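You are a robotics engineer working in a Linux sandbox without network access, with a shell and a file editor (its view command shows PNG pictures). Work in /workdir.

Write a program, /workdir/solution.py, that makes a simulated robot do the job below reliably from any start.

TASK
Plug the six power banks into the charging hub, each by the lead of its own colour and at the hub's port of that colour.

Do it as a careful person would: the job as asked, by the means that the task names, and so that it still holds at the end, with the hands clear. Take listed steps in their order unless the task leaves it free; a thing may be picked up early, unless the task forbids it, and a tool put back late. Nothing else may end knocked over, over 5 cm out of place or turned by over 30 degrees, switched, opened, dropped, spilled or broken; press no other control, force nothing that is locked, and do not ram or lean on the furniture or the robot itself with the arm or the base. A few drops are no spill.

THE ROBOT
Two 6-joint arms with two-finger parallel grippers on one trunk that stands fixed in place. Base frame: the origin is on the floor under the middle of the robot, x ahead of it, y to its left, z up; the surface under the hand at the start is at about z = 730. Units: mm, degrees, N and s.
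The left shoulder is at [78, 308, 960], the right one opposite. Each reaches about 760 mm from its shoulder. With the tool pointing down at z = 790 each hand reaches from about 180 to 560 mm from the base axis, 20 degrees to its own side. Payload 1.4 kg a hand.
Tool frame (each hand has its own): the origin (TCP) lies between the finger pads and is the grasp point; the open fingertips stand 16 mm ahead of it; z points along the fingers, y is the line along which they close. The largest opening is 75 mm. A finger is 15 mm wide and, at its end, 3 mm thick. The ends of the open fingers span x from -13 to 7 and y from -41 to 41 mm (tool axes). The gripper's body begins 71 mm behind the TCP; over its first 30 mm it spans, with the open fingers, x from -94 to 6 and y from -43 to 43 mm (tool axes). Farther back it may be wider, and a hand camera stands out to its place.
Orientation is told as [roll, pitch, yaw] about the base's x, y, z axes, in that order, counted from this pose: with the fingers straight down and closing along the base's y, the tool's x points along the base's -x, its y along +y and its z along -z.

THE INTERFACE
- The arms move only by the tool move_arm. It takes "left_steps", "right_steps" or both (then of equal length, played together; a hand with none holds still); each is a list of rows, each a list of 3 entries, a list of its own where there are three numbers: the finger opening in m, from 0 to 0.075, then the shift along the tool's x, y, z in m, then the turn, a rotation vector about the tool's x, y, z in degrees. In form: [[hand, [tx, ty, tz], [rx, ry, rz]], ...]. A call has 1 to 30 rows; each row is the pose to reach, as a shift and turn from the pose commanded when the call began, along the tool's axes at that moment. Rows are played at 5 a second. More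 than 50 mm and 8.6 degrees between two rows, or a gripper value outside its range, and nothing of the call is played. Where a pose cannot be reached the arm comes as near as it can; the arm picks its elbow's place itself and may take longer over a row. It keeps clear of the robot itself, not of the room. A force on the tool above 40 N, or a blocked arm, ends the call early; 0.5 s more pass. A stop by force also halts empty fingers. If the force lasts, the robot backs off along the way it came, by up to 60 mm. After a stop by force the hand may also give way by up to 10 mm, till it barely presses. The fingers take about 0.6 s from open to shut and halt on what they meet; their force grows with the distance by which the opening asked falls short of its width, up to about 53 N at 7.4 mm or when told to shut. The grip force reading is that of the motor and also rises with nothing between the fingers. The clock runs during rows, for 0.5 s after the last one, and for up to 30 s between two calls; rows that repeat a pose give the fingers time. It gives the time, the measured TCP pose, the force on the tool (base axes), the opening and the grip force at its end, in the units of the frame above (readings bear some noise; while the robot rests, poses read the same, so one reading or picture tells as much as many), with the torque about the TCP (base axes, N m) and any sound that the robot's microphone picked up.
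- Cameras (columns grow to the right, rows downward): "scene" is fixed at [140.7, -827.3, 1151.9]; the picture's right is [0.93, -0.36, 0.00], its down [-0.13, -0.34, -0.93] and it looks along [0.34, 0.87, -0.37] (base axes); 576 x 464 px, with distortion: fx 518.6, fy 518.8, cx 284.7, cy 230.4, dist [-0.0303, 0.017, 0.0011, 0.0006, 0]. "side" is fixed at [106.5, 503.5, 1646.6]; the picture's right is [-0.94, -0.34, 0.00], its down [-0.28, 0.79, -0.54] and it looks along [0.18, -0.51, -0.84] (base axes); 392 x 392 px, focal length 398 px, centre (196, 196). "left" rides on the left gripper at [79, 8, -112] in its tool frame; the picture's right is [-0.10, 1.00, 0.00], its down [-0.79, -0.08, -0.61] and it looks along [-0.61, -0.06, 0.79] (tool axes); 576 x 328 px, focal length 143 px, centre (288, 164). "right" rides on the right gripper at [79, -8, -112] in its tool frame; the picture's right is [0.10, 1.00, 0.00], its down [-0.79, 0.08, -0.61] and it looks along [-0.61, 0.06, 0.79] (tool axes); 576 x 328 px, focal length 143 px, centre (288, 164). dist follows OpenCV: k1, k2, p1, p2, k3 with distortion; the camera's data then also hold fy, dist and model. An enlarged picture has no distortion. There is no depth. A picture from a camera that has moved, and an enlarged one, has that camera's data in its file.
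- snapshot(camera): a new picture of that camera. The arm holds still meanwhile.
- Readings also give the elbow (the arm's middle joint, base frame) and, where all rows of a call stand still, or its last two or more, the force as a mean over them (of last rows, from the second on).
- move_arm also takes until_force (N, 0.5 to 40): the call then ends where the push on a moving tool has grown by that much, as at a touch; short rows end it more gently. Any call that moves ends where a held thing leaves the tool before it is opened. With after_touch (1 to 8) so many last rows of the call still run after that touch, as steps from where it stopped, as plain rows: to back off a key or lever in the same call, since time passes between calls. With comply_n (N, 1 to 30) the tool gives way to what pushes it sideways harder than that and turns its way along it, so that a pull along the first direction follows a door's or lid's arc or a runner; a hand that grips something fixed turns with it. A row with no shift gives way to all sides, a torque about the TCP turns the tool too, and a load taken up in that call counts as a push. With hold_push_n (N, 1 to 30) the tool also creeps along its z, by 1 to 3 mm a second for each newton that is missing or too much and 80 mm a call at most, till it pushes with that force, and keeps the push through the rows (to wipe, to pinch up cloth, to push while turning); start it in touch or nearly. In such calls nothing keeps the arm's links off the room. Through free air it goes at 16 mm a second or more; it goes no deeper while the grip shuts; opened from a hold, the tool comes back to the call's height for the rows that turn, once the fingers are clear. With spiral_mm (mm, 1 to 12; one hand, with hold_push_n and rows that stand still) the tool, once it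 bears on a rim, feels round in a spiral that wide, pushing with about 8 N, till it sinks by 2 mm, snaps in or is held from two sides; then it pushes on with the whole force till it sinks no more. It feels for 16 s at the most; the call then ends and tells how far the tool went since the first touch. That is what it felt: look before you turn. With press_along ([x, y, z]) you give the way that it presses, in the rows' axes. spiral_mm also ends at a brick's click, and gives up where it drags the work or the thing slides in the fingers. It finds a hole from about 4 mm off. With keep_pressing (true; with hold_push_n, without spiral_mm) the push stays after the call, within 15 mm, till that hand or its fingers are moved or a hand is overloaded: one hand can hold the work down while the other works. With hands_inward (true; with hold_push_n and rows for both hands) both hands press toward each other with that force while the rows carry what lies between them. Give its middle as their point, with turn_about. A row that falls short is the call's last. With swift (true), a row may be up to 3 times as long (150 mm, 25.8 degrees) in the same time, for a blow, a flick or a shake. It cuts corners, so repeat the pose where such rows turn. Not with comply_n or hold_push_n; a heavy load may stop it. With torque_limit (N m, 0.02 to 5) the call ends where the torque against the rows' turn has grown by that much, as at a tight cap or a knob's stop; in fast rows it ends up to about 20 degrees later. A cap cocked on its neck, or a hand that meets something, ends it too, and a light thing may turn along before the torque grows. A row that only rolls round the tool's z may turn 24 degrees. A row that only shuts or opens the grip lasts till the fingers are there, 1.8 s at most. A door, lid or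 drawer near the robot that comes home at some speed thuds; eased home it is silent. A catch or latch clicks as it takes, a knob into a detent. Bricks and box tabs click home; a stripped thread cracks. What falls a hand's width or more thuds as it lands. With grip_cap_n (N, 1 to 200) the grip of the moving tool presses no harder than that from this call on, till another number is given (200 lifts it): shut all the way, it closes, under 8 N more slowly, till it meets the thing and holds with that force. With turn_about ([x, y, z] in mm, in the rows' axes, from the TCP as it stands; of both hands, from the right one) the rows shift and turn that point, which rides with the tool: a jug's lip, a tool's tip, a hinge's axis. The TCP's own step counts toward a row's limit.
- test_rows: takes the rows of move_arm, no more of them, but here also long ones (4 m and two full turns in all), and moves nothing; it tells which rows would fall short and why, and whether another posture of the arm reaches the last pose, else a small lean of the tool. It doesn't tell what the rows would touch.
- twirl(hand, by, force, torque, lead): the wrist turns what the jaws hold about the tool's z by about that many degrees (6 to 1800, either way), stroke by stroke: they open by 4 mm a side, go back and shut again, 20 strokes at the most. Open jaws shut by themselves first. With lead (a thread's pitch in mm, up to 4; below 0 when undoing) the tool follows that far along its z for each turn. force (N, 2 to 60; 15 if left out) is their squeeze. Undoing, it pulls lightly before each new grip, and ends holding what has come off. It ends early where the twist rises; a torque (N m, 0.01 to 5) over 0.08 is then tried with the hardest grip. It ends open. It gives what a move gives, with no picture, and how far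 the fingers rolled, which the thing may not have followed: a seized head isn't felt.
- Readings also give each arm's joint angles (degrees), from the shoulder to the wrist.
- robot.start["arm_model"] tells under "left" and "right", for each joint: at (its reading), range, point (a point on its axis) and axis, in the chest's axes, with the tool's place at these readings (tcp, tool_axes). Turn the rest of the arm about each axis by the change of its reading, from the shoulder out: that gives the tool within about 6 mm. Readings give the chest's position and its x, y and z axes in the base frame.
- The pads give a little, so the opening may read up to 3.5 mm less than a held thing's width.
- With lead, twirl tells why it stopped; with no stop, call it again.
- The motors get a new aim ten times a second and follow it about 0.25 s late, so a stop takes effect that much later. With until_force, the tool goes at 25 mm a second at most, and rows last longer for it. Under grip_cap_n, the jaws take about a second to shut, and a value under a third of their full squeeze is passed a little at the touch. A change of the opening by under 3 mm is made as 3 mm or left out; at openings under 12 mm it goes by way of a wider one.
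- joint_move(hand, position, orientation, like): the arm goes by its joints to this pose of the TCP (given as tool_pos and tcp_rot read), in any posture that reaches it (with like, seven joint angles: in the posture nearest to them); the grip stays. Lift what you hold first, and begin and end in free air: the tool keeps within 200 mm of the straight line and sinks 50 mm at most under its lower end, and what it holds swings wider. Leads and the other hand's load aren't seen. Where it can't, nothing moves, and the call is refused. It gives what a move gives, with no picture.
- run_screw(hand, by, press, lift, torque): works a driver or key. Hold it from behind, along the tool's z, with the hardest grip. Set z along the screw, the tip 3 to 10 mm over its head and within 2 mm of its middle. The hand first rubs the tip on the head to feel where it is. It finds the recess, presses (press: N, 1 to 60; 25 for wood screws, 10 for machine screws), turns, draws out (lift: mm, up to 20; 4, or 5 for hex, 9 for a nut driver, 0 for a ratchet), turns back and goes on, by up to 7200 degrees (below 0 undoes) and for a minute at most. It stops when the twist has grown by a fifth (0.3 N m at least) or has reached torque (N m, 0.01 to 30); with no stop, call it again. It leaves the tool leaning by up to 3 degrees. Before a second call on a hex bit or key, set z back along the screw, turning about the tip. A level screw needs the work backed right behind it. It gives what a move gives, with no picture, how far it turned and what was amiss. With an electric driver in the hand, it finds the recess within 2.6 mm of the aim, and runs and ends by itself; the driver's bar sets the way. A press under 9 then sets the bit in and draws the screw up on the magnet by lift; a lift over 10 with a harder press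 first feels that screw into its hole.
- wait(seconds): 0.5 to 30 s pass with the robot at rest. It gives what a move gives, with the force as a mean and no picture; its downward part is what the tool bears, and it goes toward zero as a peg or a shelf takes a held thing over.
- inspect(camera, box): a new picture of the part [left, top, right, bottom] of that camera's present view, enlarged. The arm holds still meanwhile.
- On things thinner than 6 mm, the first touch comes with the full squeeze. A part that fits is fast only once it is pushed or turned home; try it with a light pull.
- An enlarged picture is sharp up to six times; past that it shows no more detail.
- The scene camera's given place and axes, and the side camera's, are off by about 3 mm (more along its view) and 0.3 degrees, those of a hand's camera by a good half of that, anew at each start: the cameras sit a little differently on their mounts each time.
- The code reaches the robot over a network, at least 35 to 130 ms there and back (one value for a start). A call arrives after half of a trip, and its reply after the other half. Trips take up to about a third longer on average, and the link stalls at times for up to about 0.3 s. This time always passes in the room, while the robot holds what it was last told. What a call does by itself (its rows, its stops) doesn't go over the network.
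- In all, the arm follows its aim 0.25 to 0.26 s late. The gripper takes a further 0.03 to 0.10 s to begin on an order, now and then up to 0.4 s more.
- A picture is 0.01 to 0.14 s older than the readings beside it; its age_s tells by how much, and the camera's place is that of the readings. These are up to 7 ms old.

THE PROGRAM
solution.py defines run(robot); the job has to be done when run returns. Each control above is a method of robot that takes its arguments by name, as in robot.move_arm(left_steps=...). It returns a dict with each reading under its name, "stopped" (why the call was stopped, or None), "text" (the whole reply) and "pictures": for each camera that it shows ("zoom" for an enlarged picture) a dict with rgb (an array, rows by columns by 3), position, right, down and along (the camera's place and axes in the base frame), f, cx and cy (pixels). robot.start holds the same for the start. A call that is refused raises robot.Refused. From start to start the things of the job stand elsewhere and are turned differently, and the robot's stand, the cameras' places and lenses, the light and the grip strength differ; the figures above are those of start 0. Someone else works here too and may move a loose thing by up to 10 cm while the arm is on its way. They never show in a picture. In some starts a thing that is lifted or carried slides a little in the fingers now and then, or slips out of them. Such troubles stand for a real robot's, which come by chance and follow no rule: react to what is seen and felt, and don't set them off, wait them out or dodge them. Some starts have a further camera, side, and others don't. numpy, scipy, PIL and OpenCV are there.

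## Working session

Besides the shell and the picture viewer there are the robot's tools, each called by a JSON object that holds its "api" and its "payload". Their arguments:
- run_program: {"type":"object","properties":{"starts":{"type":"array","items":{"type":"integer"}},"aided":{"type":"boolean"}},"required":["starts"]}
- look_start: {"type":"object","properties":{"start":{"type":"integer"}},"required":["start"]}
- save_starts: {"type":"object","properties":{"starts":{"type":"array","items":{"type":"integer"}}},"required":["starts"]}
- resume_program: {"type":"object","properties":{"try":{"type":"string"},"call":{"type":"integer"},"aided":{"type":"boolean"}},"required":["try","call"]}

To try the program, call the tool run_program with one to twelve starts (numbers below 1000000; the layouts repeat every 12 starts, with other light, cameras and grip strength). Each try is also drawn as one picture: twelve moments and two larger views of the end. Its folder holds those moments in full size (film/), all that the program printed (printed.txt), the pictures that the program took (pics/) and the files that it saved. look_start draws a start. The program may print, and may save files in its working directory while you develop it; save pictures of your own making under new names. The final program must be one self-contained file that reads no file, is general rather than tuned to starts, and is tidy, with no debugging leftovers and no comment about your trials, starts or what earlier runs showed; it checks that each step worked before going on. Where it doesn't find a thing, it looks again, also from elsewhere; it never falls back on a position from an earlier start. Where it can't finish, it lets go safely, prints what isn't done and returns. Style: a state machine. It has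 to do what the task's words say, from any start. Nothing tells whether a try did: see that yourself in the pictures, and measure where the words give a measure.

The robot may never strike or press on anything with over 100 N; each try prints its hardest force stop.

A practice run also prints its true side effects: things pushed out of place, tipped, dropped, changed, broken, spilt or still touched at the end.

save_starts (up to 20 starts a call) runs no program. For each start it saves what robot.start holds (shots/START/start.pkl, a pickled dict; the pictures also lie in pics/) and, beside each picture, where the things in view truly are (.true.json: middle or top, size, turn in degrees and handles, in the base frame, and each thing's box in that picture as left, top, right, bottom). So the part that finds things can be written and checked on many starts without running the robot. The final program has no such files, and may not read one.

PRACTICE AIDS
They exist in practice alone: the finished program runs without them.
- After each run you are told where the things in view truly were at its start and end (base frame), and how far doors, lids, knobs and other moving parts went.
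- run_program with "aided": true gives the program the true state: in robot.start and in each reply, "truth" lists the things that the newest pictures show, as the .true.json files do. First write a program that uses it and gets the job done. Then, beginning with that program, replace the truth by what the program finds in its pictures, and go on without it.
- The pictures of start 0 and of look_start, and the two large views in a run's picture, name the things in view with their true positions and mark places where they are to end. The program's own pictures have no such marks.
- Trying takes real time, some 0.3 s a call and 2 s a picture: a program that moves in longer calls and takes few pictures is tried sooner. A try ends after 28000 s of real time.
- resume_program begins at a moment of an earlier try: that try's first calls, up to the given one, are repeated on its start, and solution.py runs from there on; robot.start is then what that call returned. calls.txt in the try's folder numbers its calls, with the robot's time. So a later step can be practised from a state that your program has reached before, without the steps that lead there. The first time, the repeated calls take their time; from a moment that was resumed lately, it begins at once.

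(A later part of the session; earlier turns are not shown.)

View /workdir/v/m.png

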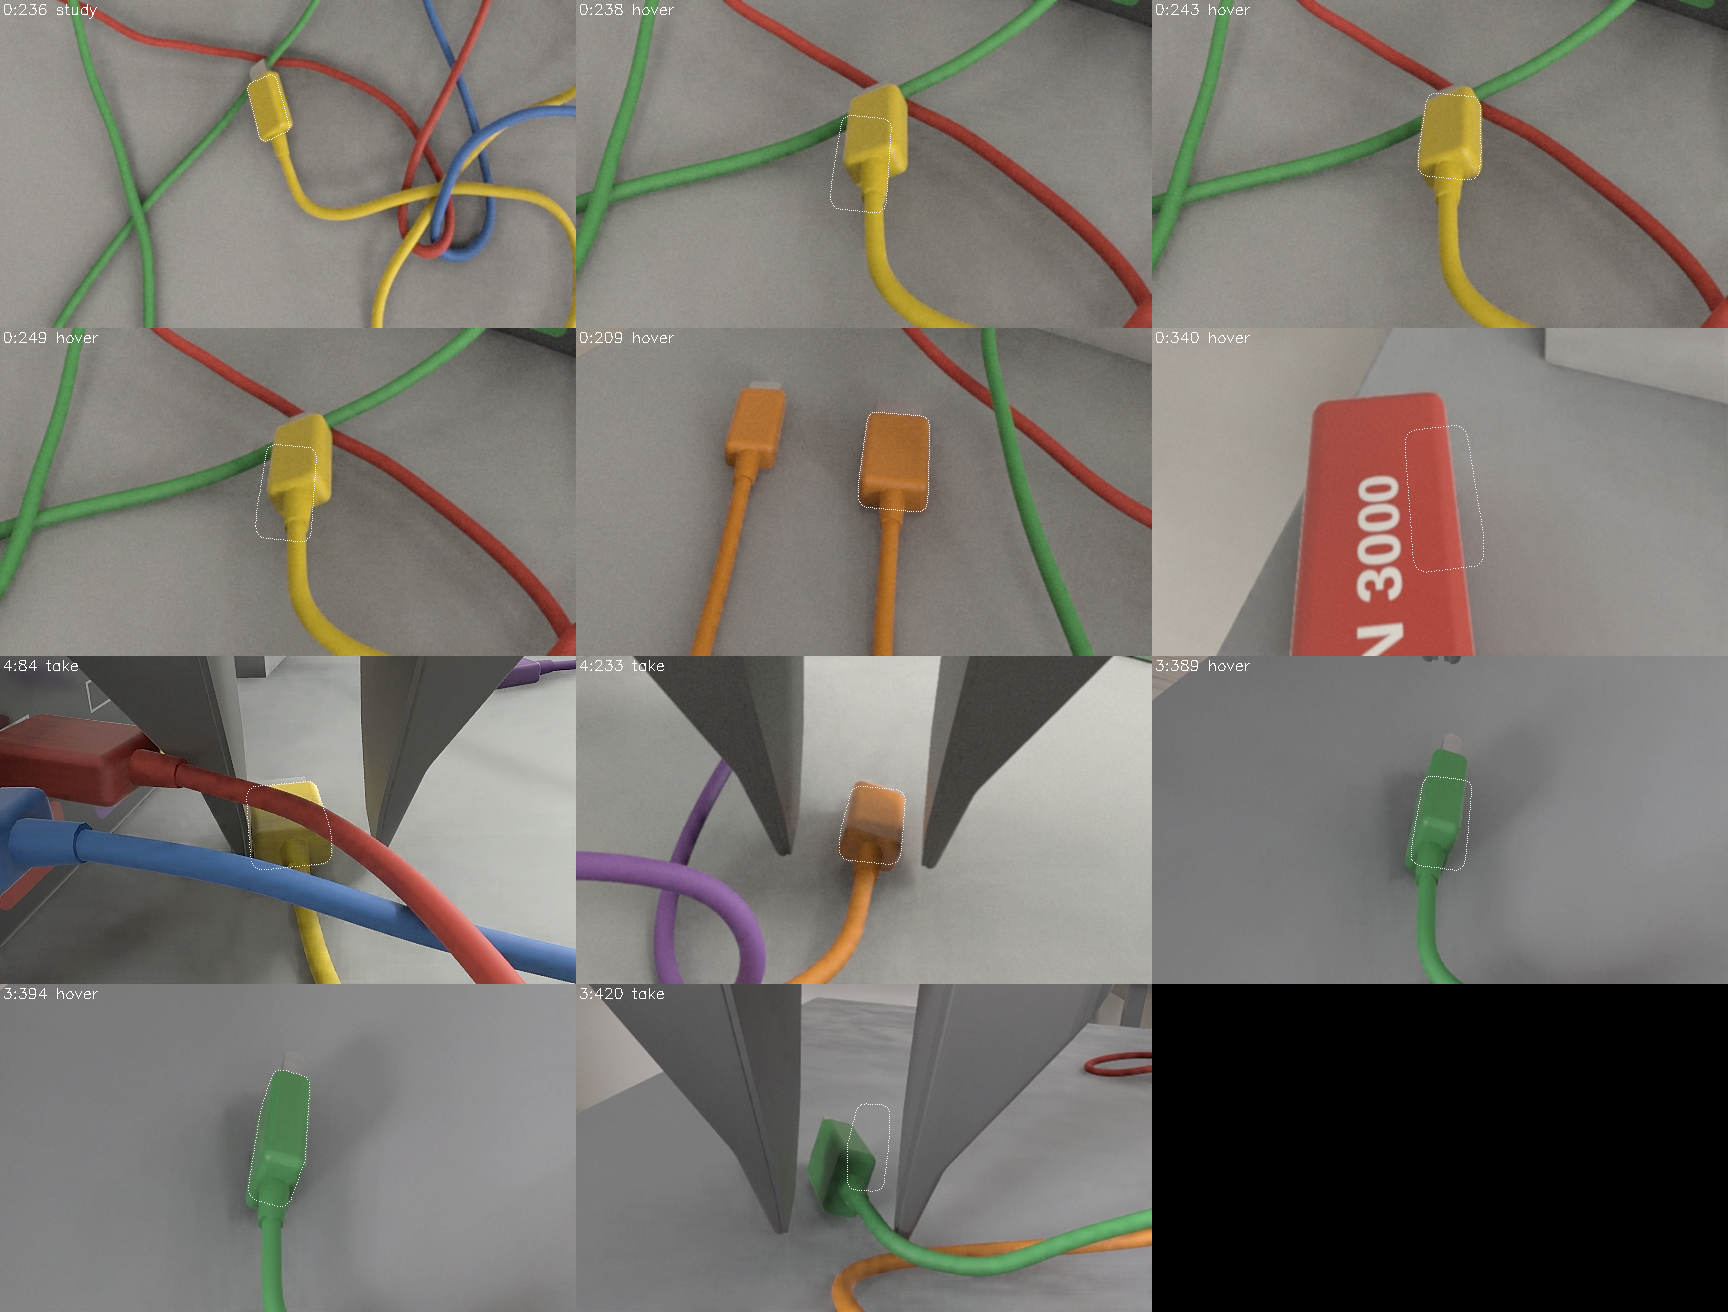

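```bash
cd /workdir && wc -l src/*.py && cat src/h_job.py
```

```text
   86 src/a_geom.py
  195 src/b_vision.py
   70 src/c_things.py
  152 src/d_arm.py
   65 src/e_survey.py
  190 src/f_plugs.py
  123 src/g_grasp.py
  637 src/h_job.py
 1518 total


# ---------------------------------------------------------------- the job

CARRY_HEIGHT = 60.0
NARROW = 2.0
MOST_SETBACKS = 10
AWKWARD = 5.0  # the cost of a grasp above which the plug is first tugged into the open


class End:
    """One end of a lead, with the port that it belongs in. plug is how it lies, if that is known; place is where it last did."""

    def __init__(self, colour, shape, port):
        self.colour, self.shape, self.port = colour, shape, np.array([0, port, PORT_HEIGHT])
        self.name = f'{COLOURS[colour]} {shape.name} plug'
        self.staged = pose((CARRY_HEIGHT - PORT_HEIGHT) * UP) @ self.at_port(-45)
        self.plug = self.place = self.partner = None
        self.seated = self.pushed = False
        self.setbacks = self.moves = self.misgrips = self.repeats = 0

    def at_port(self, depth):
        """The plug's pose in line with its port, with its tip that far in."""
        return pose(self.port + [depth, 0, 0] - self.shape.tip)

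    def port_grasp(self, depth):
        return Grasp(Plug(self.colour, self.shape, self.at_port(depth)), play=11)

    def would_bury(self, other):
        """Whether the cable is likely to lie on the other plug once this one is in its port."""
        a, b, t = self.port[1], self.partner.port[1], np.linspace(0, np.pi / 2, 15)
        course = np.stack([-15 - 130 * np.sin(t), a + (b - a) * (1 - np.cos(t)) / 2], 1)
        return norm(course - other.place[:2], axis=1).min() < 30

    def hampers(self, other):
        """How much it hampers the other plug if this one is plugged in first: by its cable, or on its way."""
        if other.place is None:
            return 0
        ys = self.port[1], self.partner.port[1]
        spanned = min(ys) - 20 < other.place[1] < max(ys) + 20
        passed = not self.seated and self.place is not None and (self.place[1] - other.place[1]) * (ys[0] - other.place[1]) < 0
        return 0.5 * self.would_bury(other) + 0.25 * spanned + 0.15 * passed

    def depth_in(self, view):
        """How far the plug is in its port, by where a view from above shows the back of its body; None if it doesn't."""
        length, width, height = self.shape.half
        u, v, places = cells(self.at_port(self.shape.seated) @ pose([-length, 0, 0.8 - height]),
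                             (-11, 10), (-width - 4, width + 4), 0.25)
        own = cv2.remap(view.kind, view.project(places).astype(np.float32), None, cv2.INTER_NEAREST, borderValue=-1) == self.colour
        wide = own.sum(1) * 0.25 > width + 3.3
        if wide.sum() < 10:
            return None
        back = wide.argmax()
        middle = np.median(v[back:back + 16][own[back:back + 16]])
        return self.shape.seated + u[back, 0] - 1.2 if back and abs(middle) < 3 else None


class Job:
    """The state machine. Each state is a method that does one step, checks it and returns the next state."""

    def __init__(self, robot):
        self.robot = robot
        self.arms = [Arm(robot, side) for side in ('left', 'right')]
        self.station = Station(self.arms)
        self.ends = []
        self.arm = self.end = self.plan = self.grasp = self.tug = self.held = self.drop = self.lead = self.seat_view = None
        self.setbacks = self.tries = 0
        self.reviewed = True

    def run(self, state=None):
        state = state or self.survey
        while state:
            checkpoint(self, state)  #D
            try:
                state = state()
            except (Trouble, self.robot.Refused) as trouble:
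                print(f'{self.end.name if self.end else state.__name__}: {trouble}')
                dbg('TROUBLE', trouble)  #D
                self.setbacks += 1
                if self.end:
                    self.end.setbacks += 1
                state = self.recover if self.setbacks < 60 else None
        for end in self.ends:
            if not end.seated:
                print(f'Not done: the {end.name} is not in its port.')

    # ---- helpers

    def park(self, arm):
        arm.opening = OPEN
        arm.move(inv(arm.station) @ tool([330, arm.sign * 400, 930], 10), pace=45, rest=0)

    def use(self, arm):
        """Makes this the working arm, with the other one out of its way."""
        for other in self.arms:
            if other is not arm and self.arm is not arm:
                self.park(other)
        self.arm = arm
        return arm

    def nearer_arm(self, y):
        """The arm on whose side that place lies. Near the middle, the working arm will do."""
        side = carry(self.arms[0].station, [0, y, 0])[1]
        return self.arm if self.arm and self.arm.sign * side > -100 else self.arms[int(side < 0)]

    def open_ends(self):
        return [end for end in self.ends if not end.seated and end.setbacks + end.moves / 2 < MOST_SETBACKS]

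    def next_ends(self):
        """The open ends of the lead that has been begun, or else all of them."""
        ends = self.open_ends()
        return ([end for end in ends if self.end in (end, end.partner)]
                or [end for end in ends if end.partner.seated and end.setbacks < 4] or ends)

    def solids(self):
        return FURNITURE + [carry(end.at_port(end.shape.seated), end.shape.bounds) for end in self.ends if end.seated]

    def chart(self, view):
        self.plan = Plan(view, self.solids(), [end.colour for end in self.ends if end.seated], self.plan)
        return self.plan

    def look_down(self, place, tilt=-3):
        """Goes to a standpoint over the table, and gives the plan with what shows from there."""
        arm = self.use(self.nearer_arm(place[1]))
        arm.offsets, arm.opening = arm.usual_offsets, OPEN
        arm.move(arm.within_reach(tool(place, tilt)), pace=45)
        view = arm.look(carry(arm.where(), [0, 0, place[2]]) * [1, 1, 0] - [5, 0, 0], 2)
        arm.register(view, self.station.parts)
        return self.chart(view)

    def can_serve(self, arm, end):
        return arm.reserve(end.port_grasp(end.shape.seated).tool_pose(0)) >= 0

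    def can_take(self, arm, grasp, T=None):
        return (arm.room(grasp.tool_pose(0, grasp.sweep, T), grasp.opening, self.solids()) > 3
                and min(arm.reserve(grasp.tool_pose(height, grasp.sweep, T)) for height in (0, CARRY_HEIGHT)) >= 0)

    def free_place(self):
        """A level pose for the plug on a clear part of the table, where a serving arm can take it again."""
        end, grasp, plug = self.end, self.grasp, self.grasp.plug
        servers = [arm for arm in self.arms if self.can_serve(arm, end)]
        places = np.mgrid[-216:-64:8, -280:281:8].reshape(2, -1).T
        other = end.partner.port if end.partner.seated or end.partner.place is None else end.partner.place
        apart = norm(places - other[:2], axis=1)
        cost = (self.plan.at(places, self.plan.crowding(end.colour)) + abs(places - [-120, end.port[1]]) @ [1 / 150, 1 / 300]
                + np.maximum(apart - 260, 0) / 20 + 3 * (apart < 40) + 3 * (norm(places - plug.T[:2, 3], axis=1) < 30))
        for share in (0, 0.3, 0.6):
            for x, y in places[np.argsort(cost)[:600:3]]:
                place = pose([x, y, plug.shape.half[2]], euler(yaw=share * angles(plug.T)[2]))
                if self.can_take(self.arm, grasp, place) and (share or any(self.can_take(arm, Grasp(plug), place) for arm in servers)):
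                    return place
        return pose(plug.shape.half * UP) @ flat(plug.T)

    def travel(self, goal):
        """Carries the plug to a tool pose, in an arch that keeps its lead off the others."""
        start = self.arm.where()
        rise = pose(np.clip(norm(goal[:2, 3] - start[:2, 3]) / 2 - 20, 0, 90) * UP)
        self.arm.move(*[self.arm.within_reach(rise @ between(start, goal, share)) for share in (0.25, 0.85)], goal, pace=25)
        self.check_grip()

    def holding(self):
        return self.arm.opening == 0 and self.arm.gap > self.grasp.width - 3.5

    def check_grip(self):
        if not self.holding():
            raise Trouble('it is no longer in the fingers')

    def measure_lying(self):
        """Measures the plug under the open fingers, and gives where they are from their spot."""
        plug = self.grasp.plug
        expected = plug.T
        view = self.arm.look(plug.T[:3, 3], 5)
        share = plug.search(view, [(0, 0, 0), (0, 0, 3)], (0, 9))
        if share < 0.72:
            plug.T = expected
            share = plug.search(view, [(0, 0, 0), (0, 0, 3)], (0, 9), (-45, 0, 45, 90))
        if share < 0.6:
            plug.T = expected
            share = plug.search(view, product(range(-16, 17, 8), range(-12, 13, 6), [0]), [0])
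        error = carry(inv(self.grasp.frame()), self.arm.fingertips())
        dbg('  lying %.2f' % share, plug.T[:3, 3] - expected[:3, 3], plug.T[2, 3].round(1), angles(plug.T), 'corner', error, mark(view, plug))  #D
        if share < SHOWN or abs(plug.T[2, 3]) > 22:
            raise Trouble('it is not where it was seen')
        return error

    def measure_held(self, shifts, pitches):
        """Finds how the plug sits in the fingers, by the picture that was taken for this."""
        view, hand = self.seat_view
        plug = Plug(self.end.colour, self.end.shape, hand @ self.held)
        share = plug.search(view, shifts, pitches, distance_known=True)
        change = inv(hand @ self.held) @ plug.T  #D
        self.held = inv(hand) @ plug.T
        dbg('  held %.2f' % share, change[:3, 3], angles(change), 'gap', self.arm.gap, 'seat', self.seat(), mark(view, plug))  #D
        return share >= SHOWN

    def seat(self):
        """How the held plug is off a firm grasp: its shift and its turn."""
        off = Grasp(Plug(self.end.colour, self.end.shape, pose())).tool_pose(0) @ self.held
        return np.r_[off[:3, 3], angles(off)]

    def tip_offset(self):
        """Looks at the port, and gives where the held plug's tip is from its mouth."""
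        arm = self.arm
        self.check_grip()
        view = arm.look(self.end.port - [0, 0, 5], 3)
        ok = arm.register(view, self.station.parts, (2, 1, 0.6), least=35)
        offset = carry(arm.where() @ self.held, self.end.shape.tip) - self.end.port
        dbg('  tip', offset, mark(view, Plug(self.end.colour, self.end.shape, arm.where() @ self.held)), '' if ok else 'UNREG')  #D
        return offset

    def depth(self):
        """How far the held plug's tip is past the line of the ports."""
        return carry(self.arm.where() @ self.held, self.end.shape.tip)[0]

    def joints_at(self, depth):
        """The joint angles that put the held plug in line with its port, with its tip that far in."""
        return self.arm.joints(self.end.at_port(depth) @ inv(self.held))

    def touch(self, depths, force):
        """Draws the tip back, and brings it up to the port through these depths, in the end with a light force."""
        arm = self.arm
        sway = np.eye(6)[0] * np.sign(self.joints_at(-12) - self.joints_at(0)) * 0.7
        aims = [self.joints_at(depth) + self.lead + sway * np.clip(-depth / 4 - 2, 0, 1) for depth in depths]
        push = arm.lead_for([1, 0, 0], self.end.port)
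        arm.play([arm.chain.forward(q) for q in aims + [aims[-1] + push * each for each in force]])

    def press(self, depth, force):
        """Aims the tip at that depth, and lets a force along the port rise and fall again.

        The force points a little down, which keeps a bank in its rack.
        """
        q, lead = self.joints_at(depth) + self.lead, self.arm.lead_for([force, 0, -0.13 * max(force, 0)], self.end.port)
        shares = (0.15, 0.3, 0.45, 0.6, 0.7, 0.8, 0.9, 1, 1, 0.8, 0.6, 0.4, 0.2, 0.1, 0.1)
        self.arm.play([self.arm.chain.forward(q + lead * share) for share in shares], may_stall=True)

    # ---- states

    def survey(self):
        """Finds the hub, calibrates both arms by it, and finds the banks."""
        station = self.station
        for y, x in ((-20, 400), (-140, 400), (80, 400), (-80, 330), (40, 330), (-260, 380)):
            if station.hub_colours is None:
                arm = self.use(self.arms[1])
                arm.move(arm.within_reach(inv(arm.station) @ tool([x, y, 900], 30)))
                station.sight(arm, arm.look(carry(inv(arm.station), [x + 140, y, 750]), 1.6))
        if station.hub_colours is None:
            raise Trouble('the hub does not show')
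        higher = 15 * self.setbacks
        for arm in self.arms[::-1]:
            self.use(arm)
            seen = 0
            for x, y, z, tilt, yaw in ((-70, 60, 120, 35, 0), (-90, 20, 90, 40, 15), (-90, 200, 130, 25, -20)):
                arm.move(arm.within_reach(tool([x, arm.sign * y, z + higher], tilt, arm.sign * yaw)))
                seen += station.sight(arm, arm.look([0, 0, 25], 2))
            if seen < 2:
                raise Trouble(f'the hub does not show from the {arm.side}')
            for y in (200, 240):
                arm.move(arm.within_reach(tool([-90, arm.sign * y, 130 + higher], 30)))
                view = arm.look([0, arm.sign * 160, 30], 2)
                arm.register(view, hub_parts(station.hub_colours))
                station.sight_banks(view)
                if sum(arm.sign * port > 0 for port in station.bank_ports.values()) == 3:
                    break
        if len(station.bank_ports) < len(COLOURS):
            raise Trouble('not all banks show')
        for port, colour in zip(HUB_PORTS, station.hub_colours):
            pair = End(colour, LARGE, port), End(colour, SMALL, station.bank_ports[colour])
            pair[0].partner, pair[1].partner = pair[::-1]
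            self.ends += pair
        return self.scan

    def scan(self):
        """Looks over the table for the plugs that come next, and from more standpoints while none of their leads is whole."""
        self.held = None
        if any(arm.heard_pop for arm in self.arms):
            return self.review
        sought, side = self.next_ends(), self.arm.sign
        standpoints = [(min(end.place[0] + 30, -60), end.place[1], 170) for end in sought if end.place is not None and len(sought) < 3]
        standpoints += [(x, side * y, z) for x, z, ys in ((-120, 170, (200, 50, -50, -200)), (-230, 170, (-220, 0, 220)),
                                                         (-40, 130, (290, 140, 20, -100, -290))) for y in ys]
        for end in sought:
            end.plug = None
        for count, place in enumerate(standpoints):
            if (any if count > 4 else all)(end.plug and (end.partner.plug or end.partner not in sought) for end in sought):
                break
            plan = self.look_down(place, np.interp(place[0], [-230, -120, -60, -40], [-12, -3, -3, 12]))
            for colour in {end.colour for end in sought}:
                for plug in plan.plugs(colour):
                    for end in sought:
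                        if (end.colour, end.shape) == (colour, plug.shape) and (not end.plug or plug.trust > end.plug.trust):
< truncated lines 301-371 >
...) < 20:
                raise Trouble('its lead does not show')
            tips = line[[0, -1]]
            known = other.port if other.seated else other.place if other.plug else None
            wanted = astray(tips) + self.plan.at(tips, self.plan.crowding(end.colour)) if known is None else norm(tips - known, axis=1)
            line = line if wanted[0] > wanted[1] else line[::-1]
        end.place = line[0]
        ways = tugs(self.plan, end.colour, line, other.port * [1, 1, 0] if other.seated else None)
        LOG[self.plan.view.n].update(line=line, plan=self.plan.kind)  #D
        chance = np.random.default_rng(self.setbacks)
        for tug in sorted(ways[:600], key=lambda tug: tug.cost + 3 * end.setbacks * chance.random()):
            for arm in sorted(self.arms, key=lambda arm: arm is not self.nearer_arm(tug.spot[1, 3])):
                poses = [tug.tool_pose(height, share) for height in (0, 70) for share in (0, 1)]
                if all(arm.reserve(T) >= 0 and arm.room(T, tug.OPENING, self.solids()) > 3 for T in poses):
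                    self.tug = tug
                    self.use(arm)
                    dbg('  tug', arm.side, line[0, :2], tug.spot[:2, 3], tug.way[:2], 'cost %.1f best %.1f' % (tug.cost, ways[0].cost), '#%d' % self.plan.view.n)  #D
                    return self.pinch
        raise Trouble('no hand can get at it')

    def pinch(self):
        """Finds the cable from just above, and pinches it."""
        arm, tug = self.arm, self.tug
        arm.offsets, arm.opening = arm.usual_offsets, tug.OPENING
        arm.move(tug.tool_pose(90), tug.tool_pose(45))
        self.lead = 0.8 * (arm.joints(tug.tool_pose(45)) - arm.q)
        strands = Plan(arm.look(tug.spot[:3, 3], 3), self.solids()).strands(self.end.colour)
        off = [carry(inv(strand), tug.spot[:3, 3]) for strand in strands]
        if not any(norm(each) < 18 for each in off):
            raise Trouble('its cable is not where it was seen')
        nearest = np.argmin(norm(off, axis=1))
        tug.spot = pose(carry(strands[nearest], off[nearest] * [1, 0, 0]), tug.spot[:3, :3])
        arm.move(tug.tool_pose(20), lead=self.lead, pace=10)
        self.lead = self.lead + 0.7 * (arm.joints(tug.tool_pose(20)) - arm.q)
        arm.move(tug.tool_pose(-4), lead=self.lead, pace=6)
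        arm.grip(0)
        dbg('  pinch', arm.gap, off[nearest], carry(inv(tug.spot), arm.fingertips()))  #D
        if not 0.6 < arm.gap < 4.6:
            raise Trouble(f'the fingers shut to {arm.gap:.0f} mm on its cable')
        return self.pull

    def pull(self):
        """Pulls the cable along the table, and lets go of it."""
        arm, tug = self.arm, self.tug
        arm.move(tug.tool_pose(tug.HEIGHT, 0.1), tug.tool_pose(tug.HEIGHT, 1), tug.tool_pose(3, 1), lead=self.lead, pace=10)
        slipped = arm.gap < 0.6
        arm.grip(tug.OPENING)
        arm.move(tug.tool_pose(90, 1), pace=25, rest=0)
        if slipped:
            raise Trouble('its cable slipped out of the fingers')
        self.end.misgrips = 0
        return self.scan

    def hover(self):
        """Brings the fingers over the plug, and measures its place from there."""
        arm, grasp = self.arm, self.grasp
        self.end.misgrips += 1
        arm.offsets, arm.opening = arm.usual_offsets, NARROW
        arm.move(grasp.tool_pose(90, grasp.sweep), grasp.tool_pose(48, grasp.sweep))
        self.lead = 0.8 * (arm.joints(grasp.tool_pose(48, grasp.sweep)) - arm.q)
        arm.register(arm.look(carry(arm.where(), [0, 0, 30]), 2), self.station.parts)
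        self.measure_lying()
        return self.descend

    def descend(self):
        """Lowers the fingers round the plug. They open only just above it, so that no cable gets between them."""
        arm, grasp = self.arm, self.grasp
        above = grasp.tool_pose(14, grasp.sweep)
        for attempt in range(4):
            arm.move(*[grasp.tool_pose(30, grasp.sweep)] * (attempt > 0), above, lead=self.lead, pace=8)
            self.lead = self.lead + 0.7 * (arm.joints(above) - arm.q)
            error = carry(inv(grasp.frame()), arm.fingertips()) - [grasp.sweep, 0, 14]
            dbg('  err', error)  #D
            if (abs(error[:2]) < [3, (grasp.opening - grasp.width) / 6]).all():
                break
        arm.grip(grasp.opening)
        if grasp.sweep:
            arm.move(grasp.tool_pose(0, grasp.sweep), grasp.tool_pose(0, -3), lead=self.lead, pace=5, rest=0)
        arm.move(grasp.tool_pose(-2), lead=self.lead, pace=4)
        return self.take

    def take(self):
        """Makes sure that the plug lies between the fingers, and shuts them."""
        arm, grasp, plug = self.arm, self.grasp, self.grasp.plug
        ahead, height = 0, -2
        for attempt in range(5):
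            error = self.measure_lying()
            if abs(error[1]) > (grasp.opening - grasp.width) / 2 + 2.5:
                raise Trouble('a finger came down on it')
            if attempt == 4 or (abs(error[0]) < 3 and error[2] < 3):
                break
            ahead, height = np.clip(ahead - 0.8 * error[0], -16, 16), height - np.clip(error[2] - 1.5, 0, 3)
            arm.move(grasp.tool_pose(5, ahead), grasp.tool_pose(height, ahead), lead=self.lead, pace=4)
        off = inv(grasp.frame()) @ arm.where()
        arm.grip(0)
        dbg('  gap', arm.gap, carry(inv(grasp.frame()), arm.fingertips()))  #D
        if not self.holding() or arm.gap > grasp.width + 0.6:
            arm.look(plug.T[:3, 3], 4)  #D
            raise Trouble(f'the fingers shut to {arm.gap:.0f} mm on it')
        self.end.misgrips = self.tries = 0
        squared = pose(off[:3, 3] * [1, 0, 1], tool((0, 0, 0), np.degrees(np.arcsin(off[0, 2])))[:3, :3])
        self.held = inv(grasp.frame() @ squared) @ pose(plug.T[:3, 3], euler(0, *angles(plug.T)[1:]))
        return self.lift

    def lift(self):
        """Draws the plug out from under other cables, and raises it."""
        arm, grasp = self.arm, self.grasp
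        back = pose(-grasp.snag() * flat(grasp.plug.T)[:3, 0])
        if grasp.snag():
            arm.move(back @ grasp.tool_pose(4), pace=10, rest=0)
        arm.move(back @ grasp.tool_pose(CARRY_HEIGHT), pace=15, rest=0)
        self.check_grip()
        return self.offer if self.drop is None else self.shift

    def shift(self):
        """Lays the plug on its free place."""
        arm, grasp, end = self.arm, self.grasp, self.end
        grasp.plug.T = self.drop
        self.travel(grasp.tool_pose(CARRY_HEIGHT))
        hanging = -carry(grasp.tool_pose(0) @ self.held, end.shape.bounds)[:, 2].min()
        arm.move(grasp.tool_pose(20), pace=15, rest=0)
        arm.move(grasp.tool_pose(max(hanging - 3, -1)), pace=6)
        arm.grip(grasp.width + 14)
        arm.move(grasp.tool_pose(90), rest=0)
        end.moves, end.place = end.moves + 1, self.drop[:3, 3]
        return self.scan

    def offer(self):
        """Measures the held plug before a port of another colour, and brings it in front of its own."""
        arm, end = self.arm, self.end
        ports = np.array([other.port[1] - end.port[1] for other in self.ends if other is not end])
        aside = ports[(abs(ports) - 0.3 * arm.sign * ports).argmin()]
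        self.travel(pose([0, aside, 0]) @ end.staged @ inv(self.held))
        registered = arm.register(arm.look(end.port + [0, aside / 2, 0], 2.2), self.station.parts)
        self.seat_view = arm.look((arm.where() @ self.held)[:3, 3], 6), arm.where()
        shown = self.measure_held([(0, 0, rise) for rise in (-3, 0, 3)], (-16, -8, 0, 8, 16))
        shift, _, _, roll, pitch, yaw = self.seat()
        finger = carry(end.at_port(end.shape.seated) @ inv(self.held), fingers(arm.gap)[0])
        if not (shown and shift < 8 and abs(pitch) < 11 and max(abs(roll), abs(yaw)) < 8 and finger[finger[:, 2] < 50, 0].max() < 1):
            dbg('  BAD SEAT')  #D
            self.drop = self.free_place()
            return self.shift
        arm.move(end.staged @ inv(self.held), pace=15, rest=0)
        arm.move(pose([0, 0, 3]) @ end.at_port(-22) @ inv(self.held), pace=10, rest=0)
        self.lead = np.zeros(6)
        self.touch((-16, -12, -10, -8, -6, -6), ())
        self.lead = self.joints_at(-6) - arm.q
        if not (arm.register(arm.look(end.port, 2.6), self.station.parts, (3, 1.5, 0.7), least=45) or registered):
            raise Trouble('its port does not show')
        return self.align

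    def align(self):
        """Touches the port with the tip again and again, each time aiming off by the last error.

        The touches also tell how far the plug is from the camera. A tip that stays put in spite of a new aim is
        already held by the port's mouth.
        """
        arm, end = self.arm, self.end
        aside = np.array([(0, 0, 0), (0, 0, 0), (0, 0, 0.9), (0, 0, -0.9)][self.tries])
        last = last_lead = None
        for touch in range(10):
            self.touch((-12, -12, -10, -8, -6, -4, -2, 0, 2), (1, 1) if touch else (3, 3, 1, 1))
            error = self.tip_offset() - aside
            if error[0] < -8:
                raise Trouble('something is in the way of its port')
            if last is not None and norm(error - last) < 0.35 and abs(error[1:]).max() < 3.5:
                self.lead = last_lead
                dbg('  go stuck', error)  #D
                return self.push
            ray = end.port - (arm.where() @ arm.mount)[:3, 3]
            nearer = -ray / ray[0] * (error[0] - 0.5) * (0.4 if touch and abs(error[0]) < 1.5 else 0.9)
            self.held = inv(arm.where()) @ pose(nearer) @ arm.where() @ self.held
            if norm(nearer) > 1.5:
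                self.measure_held([(0, 0, 0)], [0])
            last, last_lead = carry(arm.where() @ self.held, end.shape.tip) - end.port - aside, self.lead
            if abs(last[1:]).max() < 0.9 + 0.07 * touch and (touch == 0 or error[0] < 1.8):
                dbg('  go', last)  #D
                return self.push
            self.lead = self.lead + 0.6 * (arm.joints(pose(-last * [0, 1, 1]) @ arm.where()) - arm.q)
        raise Trouble('it does not come in line with its port')

    def push(self):
        """Pushes the plug home, harder each time as long as it is going in."""
        arm, end = self.arm, self.end
        end.pushed, self.reviewed = True, False
        for force in (end.shape.force, end.shape.force + 4, end.shape.force + 8):
            self.press(2, force)
            snapped, depth = arm.snapped, self.tip_offset()[0]
            dbg('  F', force)  #D
            if snapped and depth > end.shape.seated - 3:
                return self.release
            if depth < 1.5:
                break
        if depth > end.shape.seated - 2:
            return self.release
        self.press(-10, -14 if depth > 2 else -5)
        arm.move(end.at_port(-25) @ inv(self.held), end.staged @ inv(self.held), pace=10, rest=0)
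        self.tries += 1
        if self.tries > 3:
            raise Trouble('it does not go into its port')
        return self.offer

    def release(self):
        """Takes the load off the plug in its port, and lets go of it."""
        arm, end = self.arm, self.end
        arm.move(end.at_port(self.depth()) @ inv(self.held), lead=self.lead, rest=1)
        arm.grip(2 * end.shape.half[1] + 10)
        arm.move(pose([0, 0, 25]) @ arm.where(), pose([-10, 0, 70]) @ arm.where(), pace=18, rest=0)
        end.seated = True
        return self.scan

    def review(self):
        """Looks at every port, till its plug has shown twice, and goes back to a plug that is not home."""
        self.end = self.drop = None
        self.reviewed, depths = True, {end: [] for end in self.ends}
        for arm in self.arms:
            arm.heard_pop = False
        for end in sorted(self.ends, key=lambda end: -self.arm.sign * end.port[1]):
            for aside in (-15, 15, 0) if end.seated else (0,):
                if len(depths[end]) < 2:
                    y = end.port[1] + aside
                    self.look_down([-30, y, 130])
                    view = self.arm.look([-25, y, PORT_HEIGHT], 3)
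                    for other in self.ends:
                        if abs(other.port[1] - y) < 95 and (depth := other.depth_in(view)) is not None:
                            depths[other].append(depth)
        dbg('review', ' '.join(COLOURS[e.colour][0] + e.shape.name[0].upper() + str(np.array(depths[e]) - e.shape.seated) for e in self.ends))  #D
        for end, seen in depths.items():
            end.seated = bool(seen) and np.median(seen) > end.shape.seated - 1.8 - 0.7 * end.repeats
        for end in self.open_ends():
            if depths[end]:
                end.repeats += 1
                end.moves += 1
                self.end, self.grasp, self.reviewed = end, end.port_grasp(np.median(depths[end])), False
                self.use(max(self.arms, key=lambda arm: arm.reserve(self.grasp.tool_pose(0))))
                return self.regrip
        return self.scan

    def regrip(self):
        """Takes hold of a plug that is in its port, but not home."""
        arm, grasp = self.arm, self.grasp
        arm.offsets, arm.opening, self.lead, self.tries = arm.usual_offsets, grasp.opening, np.zeros(6), 0
        arm.move(grasp.tool_pose(70), grasp.tool_pose(35))
        if not arm.register(arm.look(self.end.port, 2.4), self.station.parts, least=40):
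            raise Trouble('its port does not show')
        for height in (24, 16, 0):
            arm.move(grasp.tool_pose(height), lead=self.lead, pace=5)
            self.lead = self.lead + 0.7 * (arm.joints(grasp.tool_pose(height)) - arm.q)
        arm.grip(0)
        dbg('  gap', arm.gap, carry(inv(grasp.frame()), arm.fingertips()))  #D
        if not self.holding() or arm.gap > grasp.width + 0.6:
            raise Trouble(f'the fingers shut to {arm.gap:.0f} mm on it')
        self.held = inv(arm.where()) @ grasp.plug.T
        return self.push

    def recover(self):
        """Gets clear. A plug that was on its way to its port is laid on a free place; any other is let go of."""
        arm = self.arm
        if self.held is not None and self.holding() and arm.fingertips()[2] > 12 and self.depth() < 1.5:
            back = pose([min(-90 - arm.fingertips()[0], 0), 0, 0]) @ arm.where()
            if self.drop is None:
                self.drop = self.free_place()
                arm.move(back, pose([0, 0, CARRY_HEIGHT - arm.fingertips()[2]]) @ back, pace=10, rest=0)
                return self.shift
            arm.move(back, pose([0, 0, 5 - arm.fingertips()[2]]) @ back, pace=10)
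        self.end = None
        arm.grip(min(arm.gap + 12, OPEN))
        arm.move(pose([0, 0, max(110 - arm.where()[2, 3], 0)]) @ arm.where(), pace=20, rest=0)
        return self.scan if self.ends else self.survey

    def finish(self):
        for arm in self.arms:
            self.park(arm)


def run(robot):
    Job(robot).run()
```

```bash
cd /workdir && sed -n 296,375p src/h_job.py
```

```text
        An end that is hard to get at goes first, while the lead can still be tugged freely. Otherwise the large plug
        does, as the hub bears a pull better than a bank, unless its cable would bury the small one.
        """
        sought = self.next_ends()
        if not sought:
            return self.finish if self.reviewed else self.review
        trouble = {end: min(grasp.cost() for grasp in grasps(end.plug)) if end.plug else 4 * AWKWARD for end in sought}
        leads = {end.colour: [each for each in sought if each.colour == end.colour] for end in sought}
        harm = np.zeros((len(COLOURS), len(COLOURS)))
        for end, other in product(self.ends, sought):
            harm[end.colour, other.colour] += end.colour != other.colour and end.hampers(other)
        done = [colour for colour in range(len(COLOURS)) if colour not in leads]

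        def cost(order):
            return (sum(harm[done + list(order[:i]), colour].sum() ** 2 for i, colour in enumerate(order))
                    + sum(min(trouble[end], 10) / 8 + 2 * end.setbacks for end in leads[order[0]]))

        order = min(permutations(leads), key=cost)
        dbg('choose', ''.join(COLOURS[c][0] for c in order), ' '.join('%s%s(%s):%.1f' % (COLOURS[e.colour][0], e.shape.name[0].upper(), '%d,%d,%d' % (*e.plug.T[:2, 3], angles(e.plug.T)[2]) if e.plug else '-', trouble[e]) for e in sought))  #D
        self.end = end = max(leads[order[0]], key=lambda end: (
            max(trouble[end], AWKWARD), not (end.partner in sought and end.partner.plug and end.would_bury(end.partner)), end.shape is LARGE))
        if end.plug:
            return self.study
        return self.scan if len(leads) > 1 else self.review if end.pushed and not self.reviewed else self.trace

    def study(self):
        """Looks closely at the plug, and settles which arm takes it, how, and where to."""
        end = self.end
        x, y = end.plug.T[:2, 3]
        self.look_down([min(x + 50, -30), y, 130], np.interp(x, [-120, -50], [-3, 12]))
        view = self.arm.look(end.plug.T[:3, 3] - 25 * end.plug.T[:3, 0], 3.5)
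        near = [plug for plug in self.chart(view).plugs(end.colour) if plug.shape is end.shape]
        if not near:
            dbg('  lost', mark(view, end.plug))  #D
            end.plug, end.misgrips = None, end.misgrips + 1
            if end.misgrips > 1:
                return self.trace
            raise Trouble('it is not where it was seen')
        end.plug, end.place = near[0], near[0].T[:3, 3]
        dbg('  study', end.plug.T[:3, 3], angles(end.plug.T), '%.2f' % end.plug.trust, mark(view, end.plug))  #D
        servers = [arm for arm in self.arms if self.can_serve(arm, end)]
        chance = np.random.default_rng(self.setbacks)
        costs = {grasp: grasp.cost() + end.misgrips * (1.5 + chance.random()) for grasp in grasps(end.plug)}
        ways = sorted(product(costs, self.arms), key=lambda way: costs[way[0]] + 2 * (way[1] not in servers) + 0.01 * (way[1] is not self.arm))
        for grasp, arm in ways:
            if costs[grasp] < AWKWARD + min(end.moves, 4) + 2 * end.partner.seated and self.can_take(arm, grasp):
                self.grasp = grasp
                self.use(arm)
                self.drop = None if grasp.firm and arm in servers else self.free_place()
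                dbg('  grasp', arm.side, 'firm' if grasp.firm else (grasp.spot[:2, 3], angles(grasp.spot)[2].round()), 'play %d sweep %d cost %.1f first %.1f snag %d shove %d' % (grasp.opening - grasp.width + .1, grasp.sweep, grasp.cost(), min(costs.values()), grasp.snag(), grasp.shove()), '' if self.drop is None else 'drop %s %d' % (self.drop[:2, 3], angles(self.drop)[2]))  #D
                return self.hover
        dbg('  awkward %.1f' % min(costs.values()))  #D
        return self.trace

    def trace(self):
        """Looks at the whole lead of a plug that is hidden or hard to get at, and settles how to tug it into the open."""
        end, other, self.plan = self.end, self.end.partner, None
        end.moves += 1
        for y in [end.place[1]] if end.plug else self.arm.sign * np.array([170, -170, 0]):
            self.look_down([-220, y, 170], -15)
            self.look_down([-90, y, 170])
        line = self.plan.follow(end.colour, flat(end.plug.T)) if end.plug else []
        if len(line) < 20:
            line = self.plan.course(end.colour)
            if len(line) < 20:
                raise Trouble('its lead does not show')
            tips = line[[0, -1]]
            known = other.port if other.seated else other.place if other.plug else None
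            wanted = astray(tips) + self.plan.at(tips, self.plan.crowding(end.colour)) if known is None else norm(tips - known, axis=1)
            line = line if wanted[0] > wanted[1] else line[::-1]
        end.place = line[0]
        ways = tugs(self.plan, end.colour, line, other.port * [1, 1, 0] if other.seated else None)
        LOG[self.plan.view.n].update(line=line, plan=self.plan.kind)  #D
        chance = np.random.default_rng(self.setbacks)
        for tug in sorted(ways[:600], key=lambda tug: tug.cost + 3 * end.setbacks * chance.random()):
            for arm in sorted(self.arms, key=lambda arm: arm is not self.nearer_arm(tug.spot[1, 3])):
                poses = [tug.tool_pose(height, share) for height in (0, 70) for share in (0, 1)]
                if all(arm.reserve(T) >= 0 and arm.room(T, tug.OPENING, self.solids()) > 3 for T in poses):
                    self.tug = tug
```

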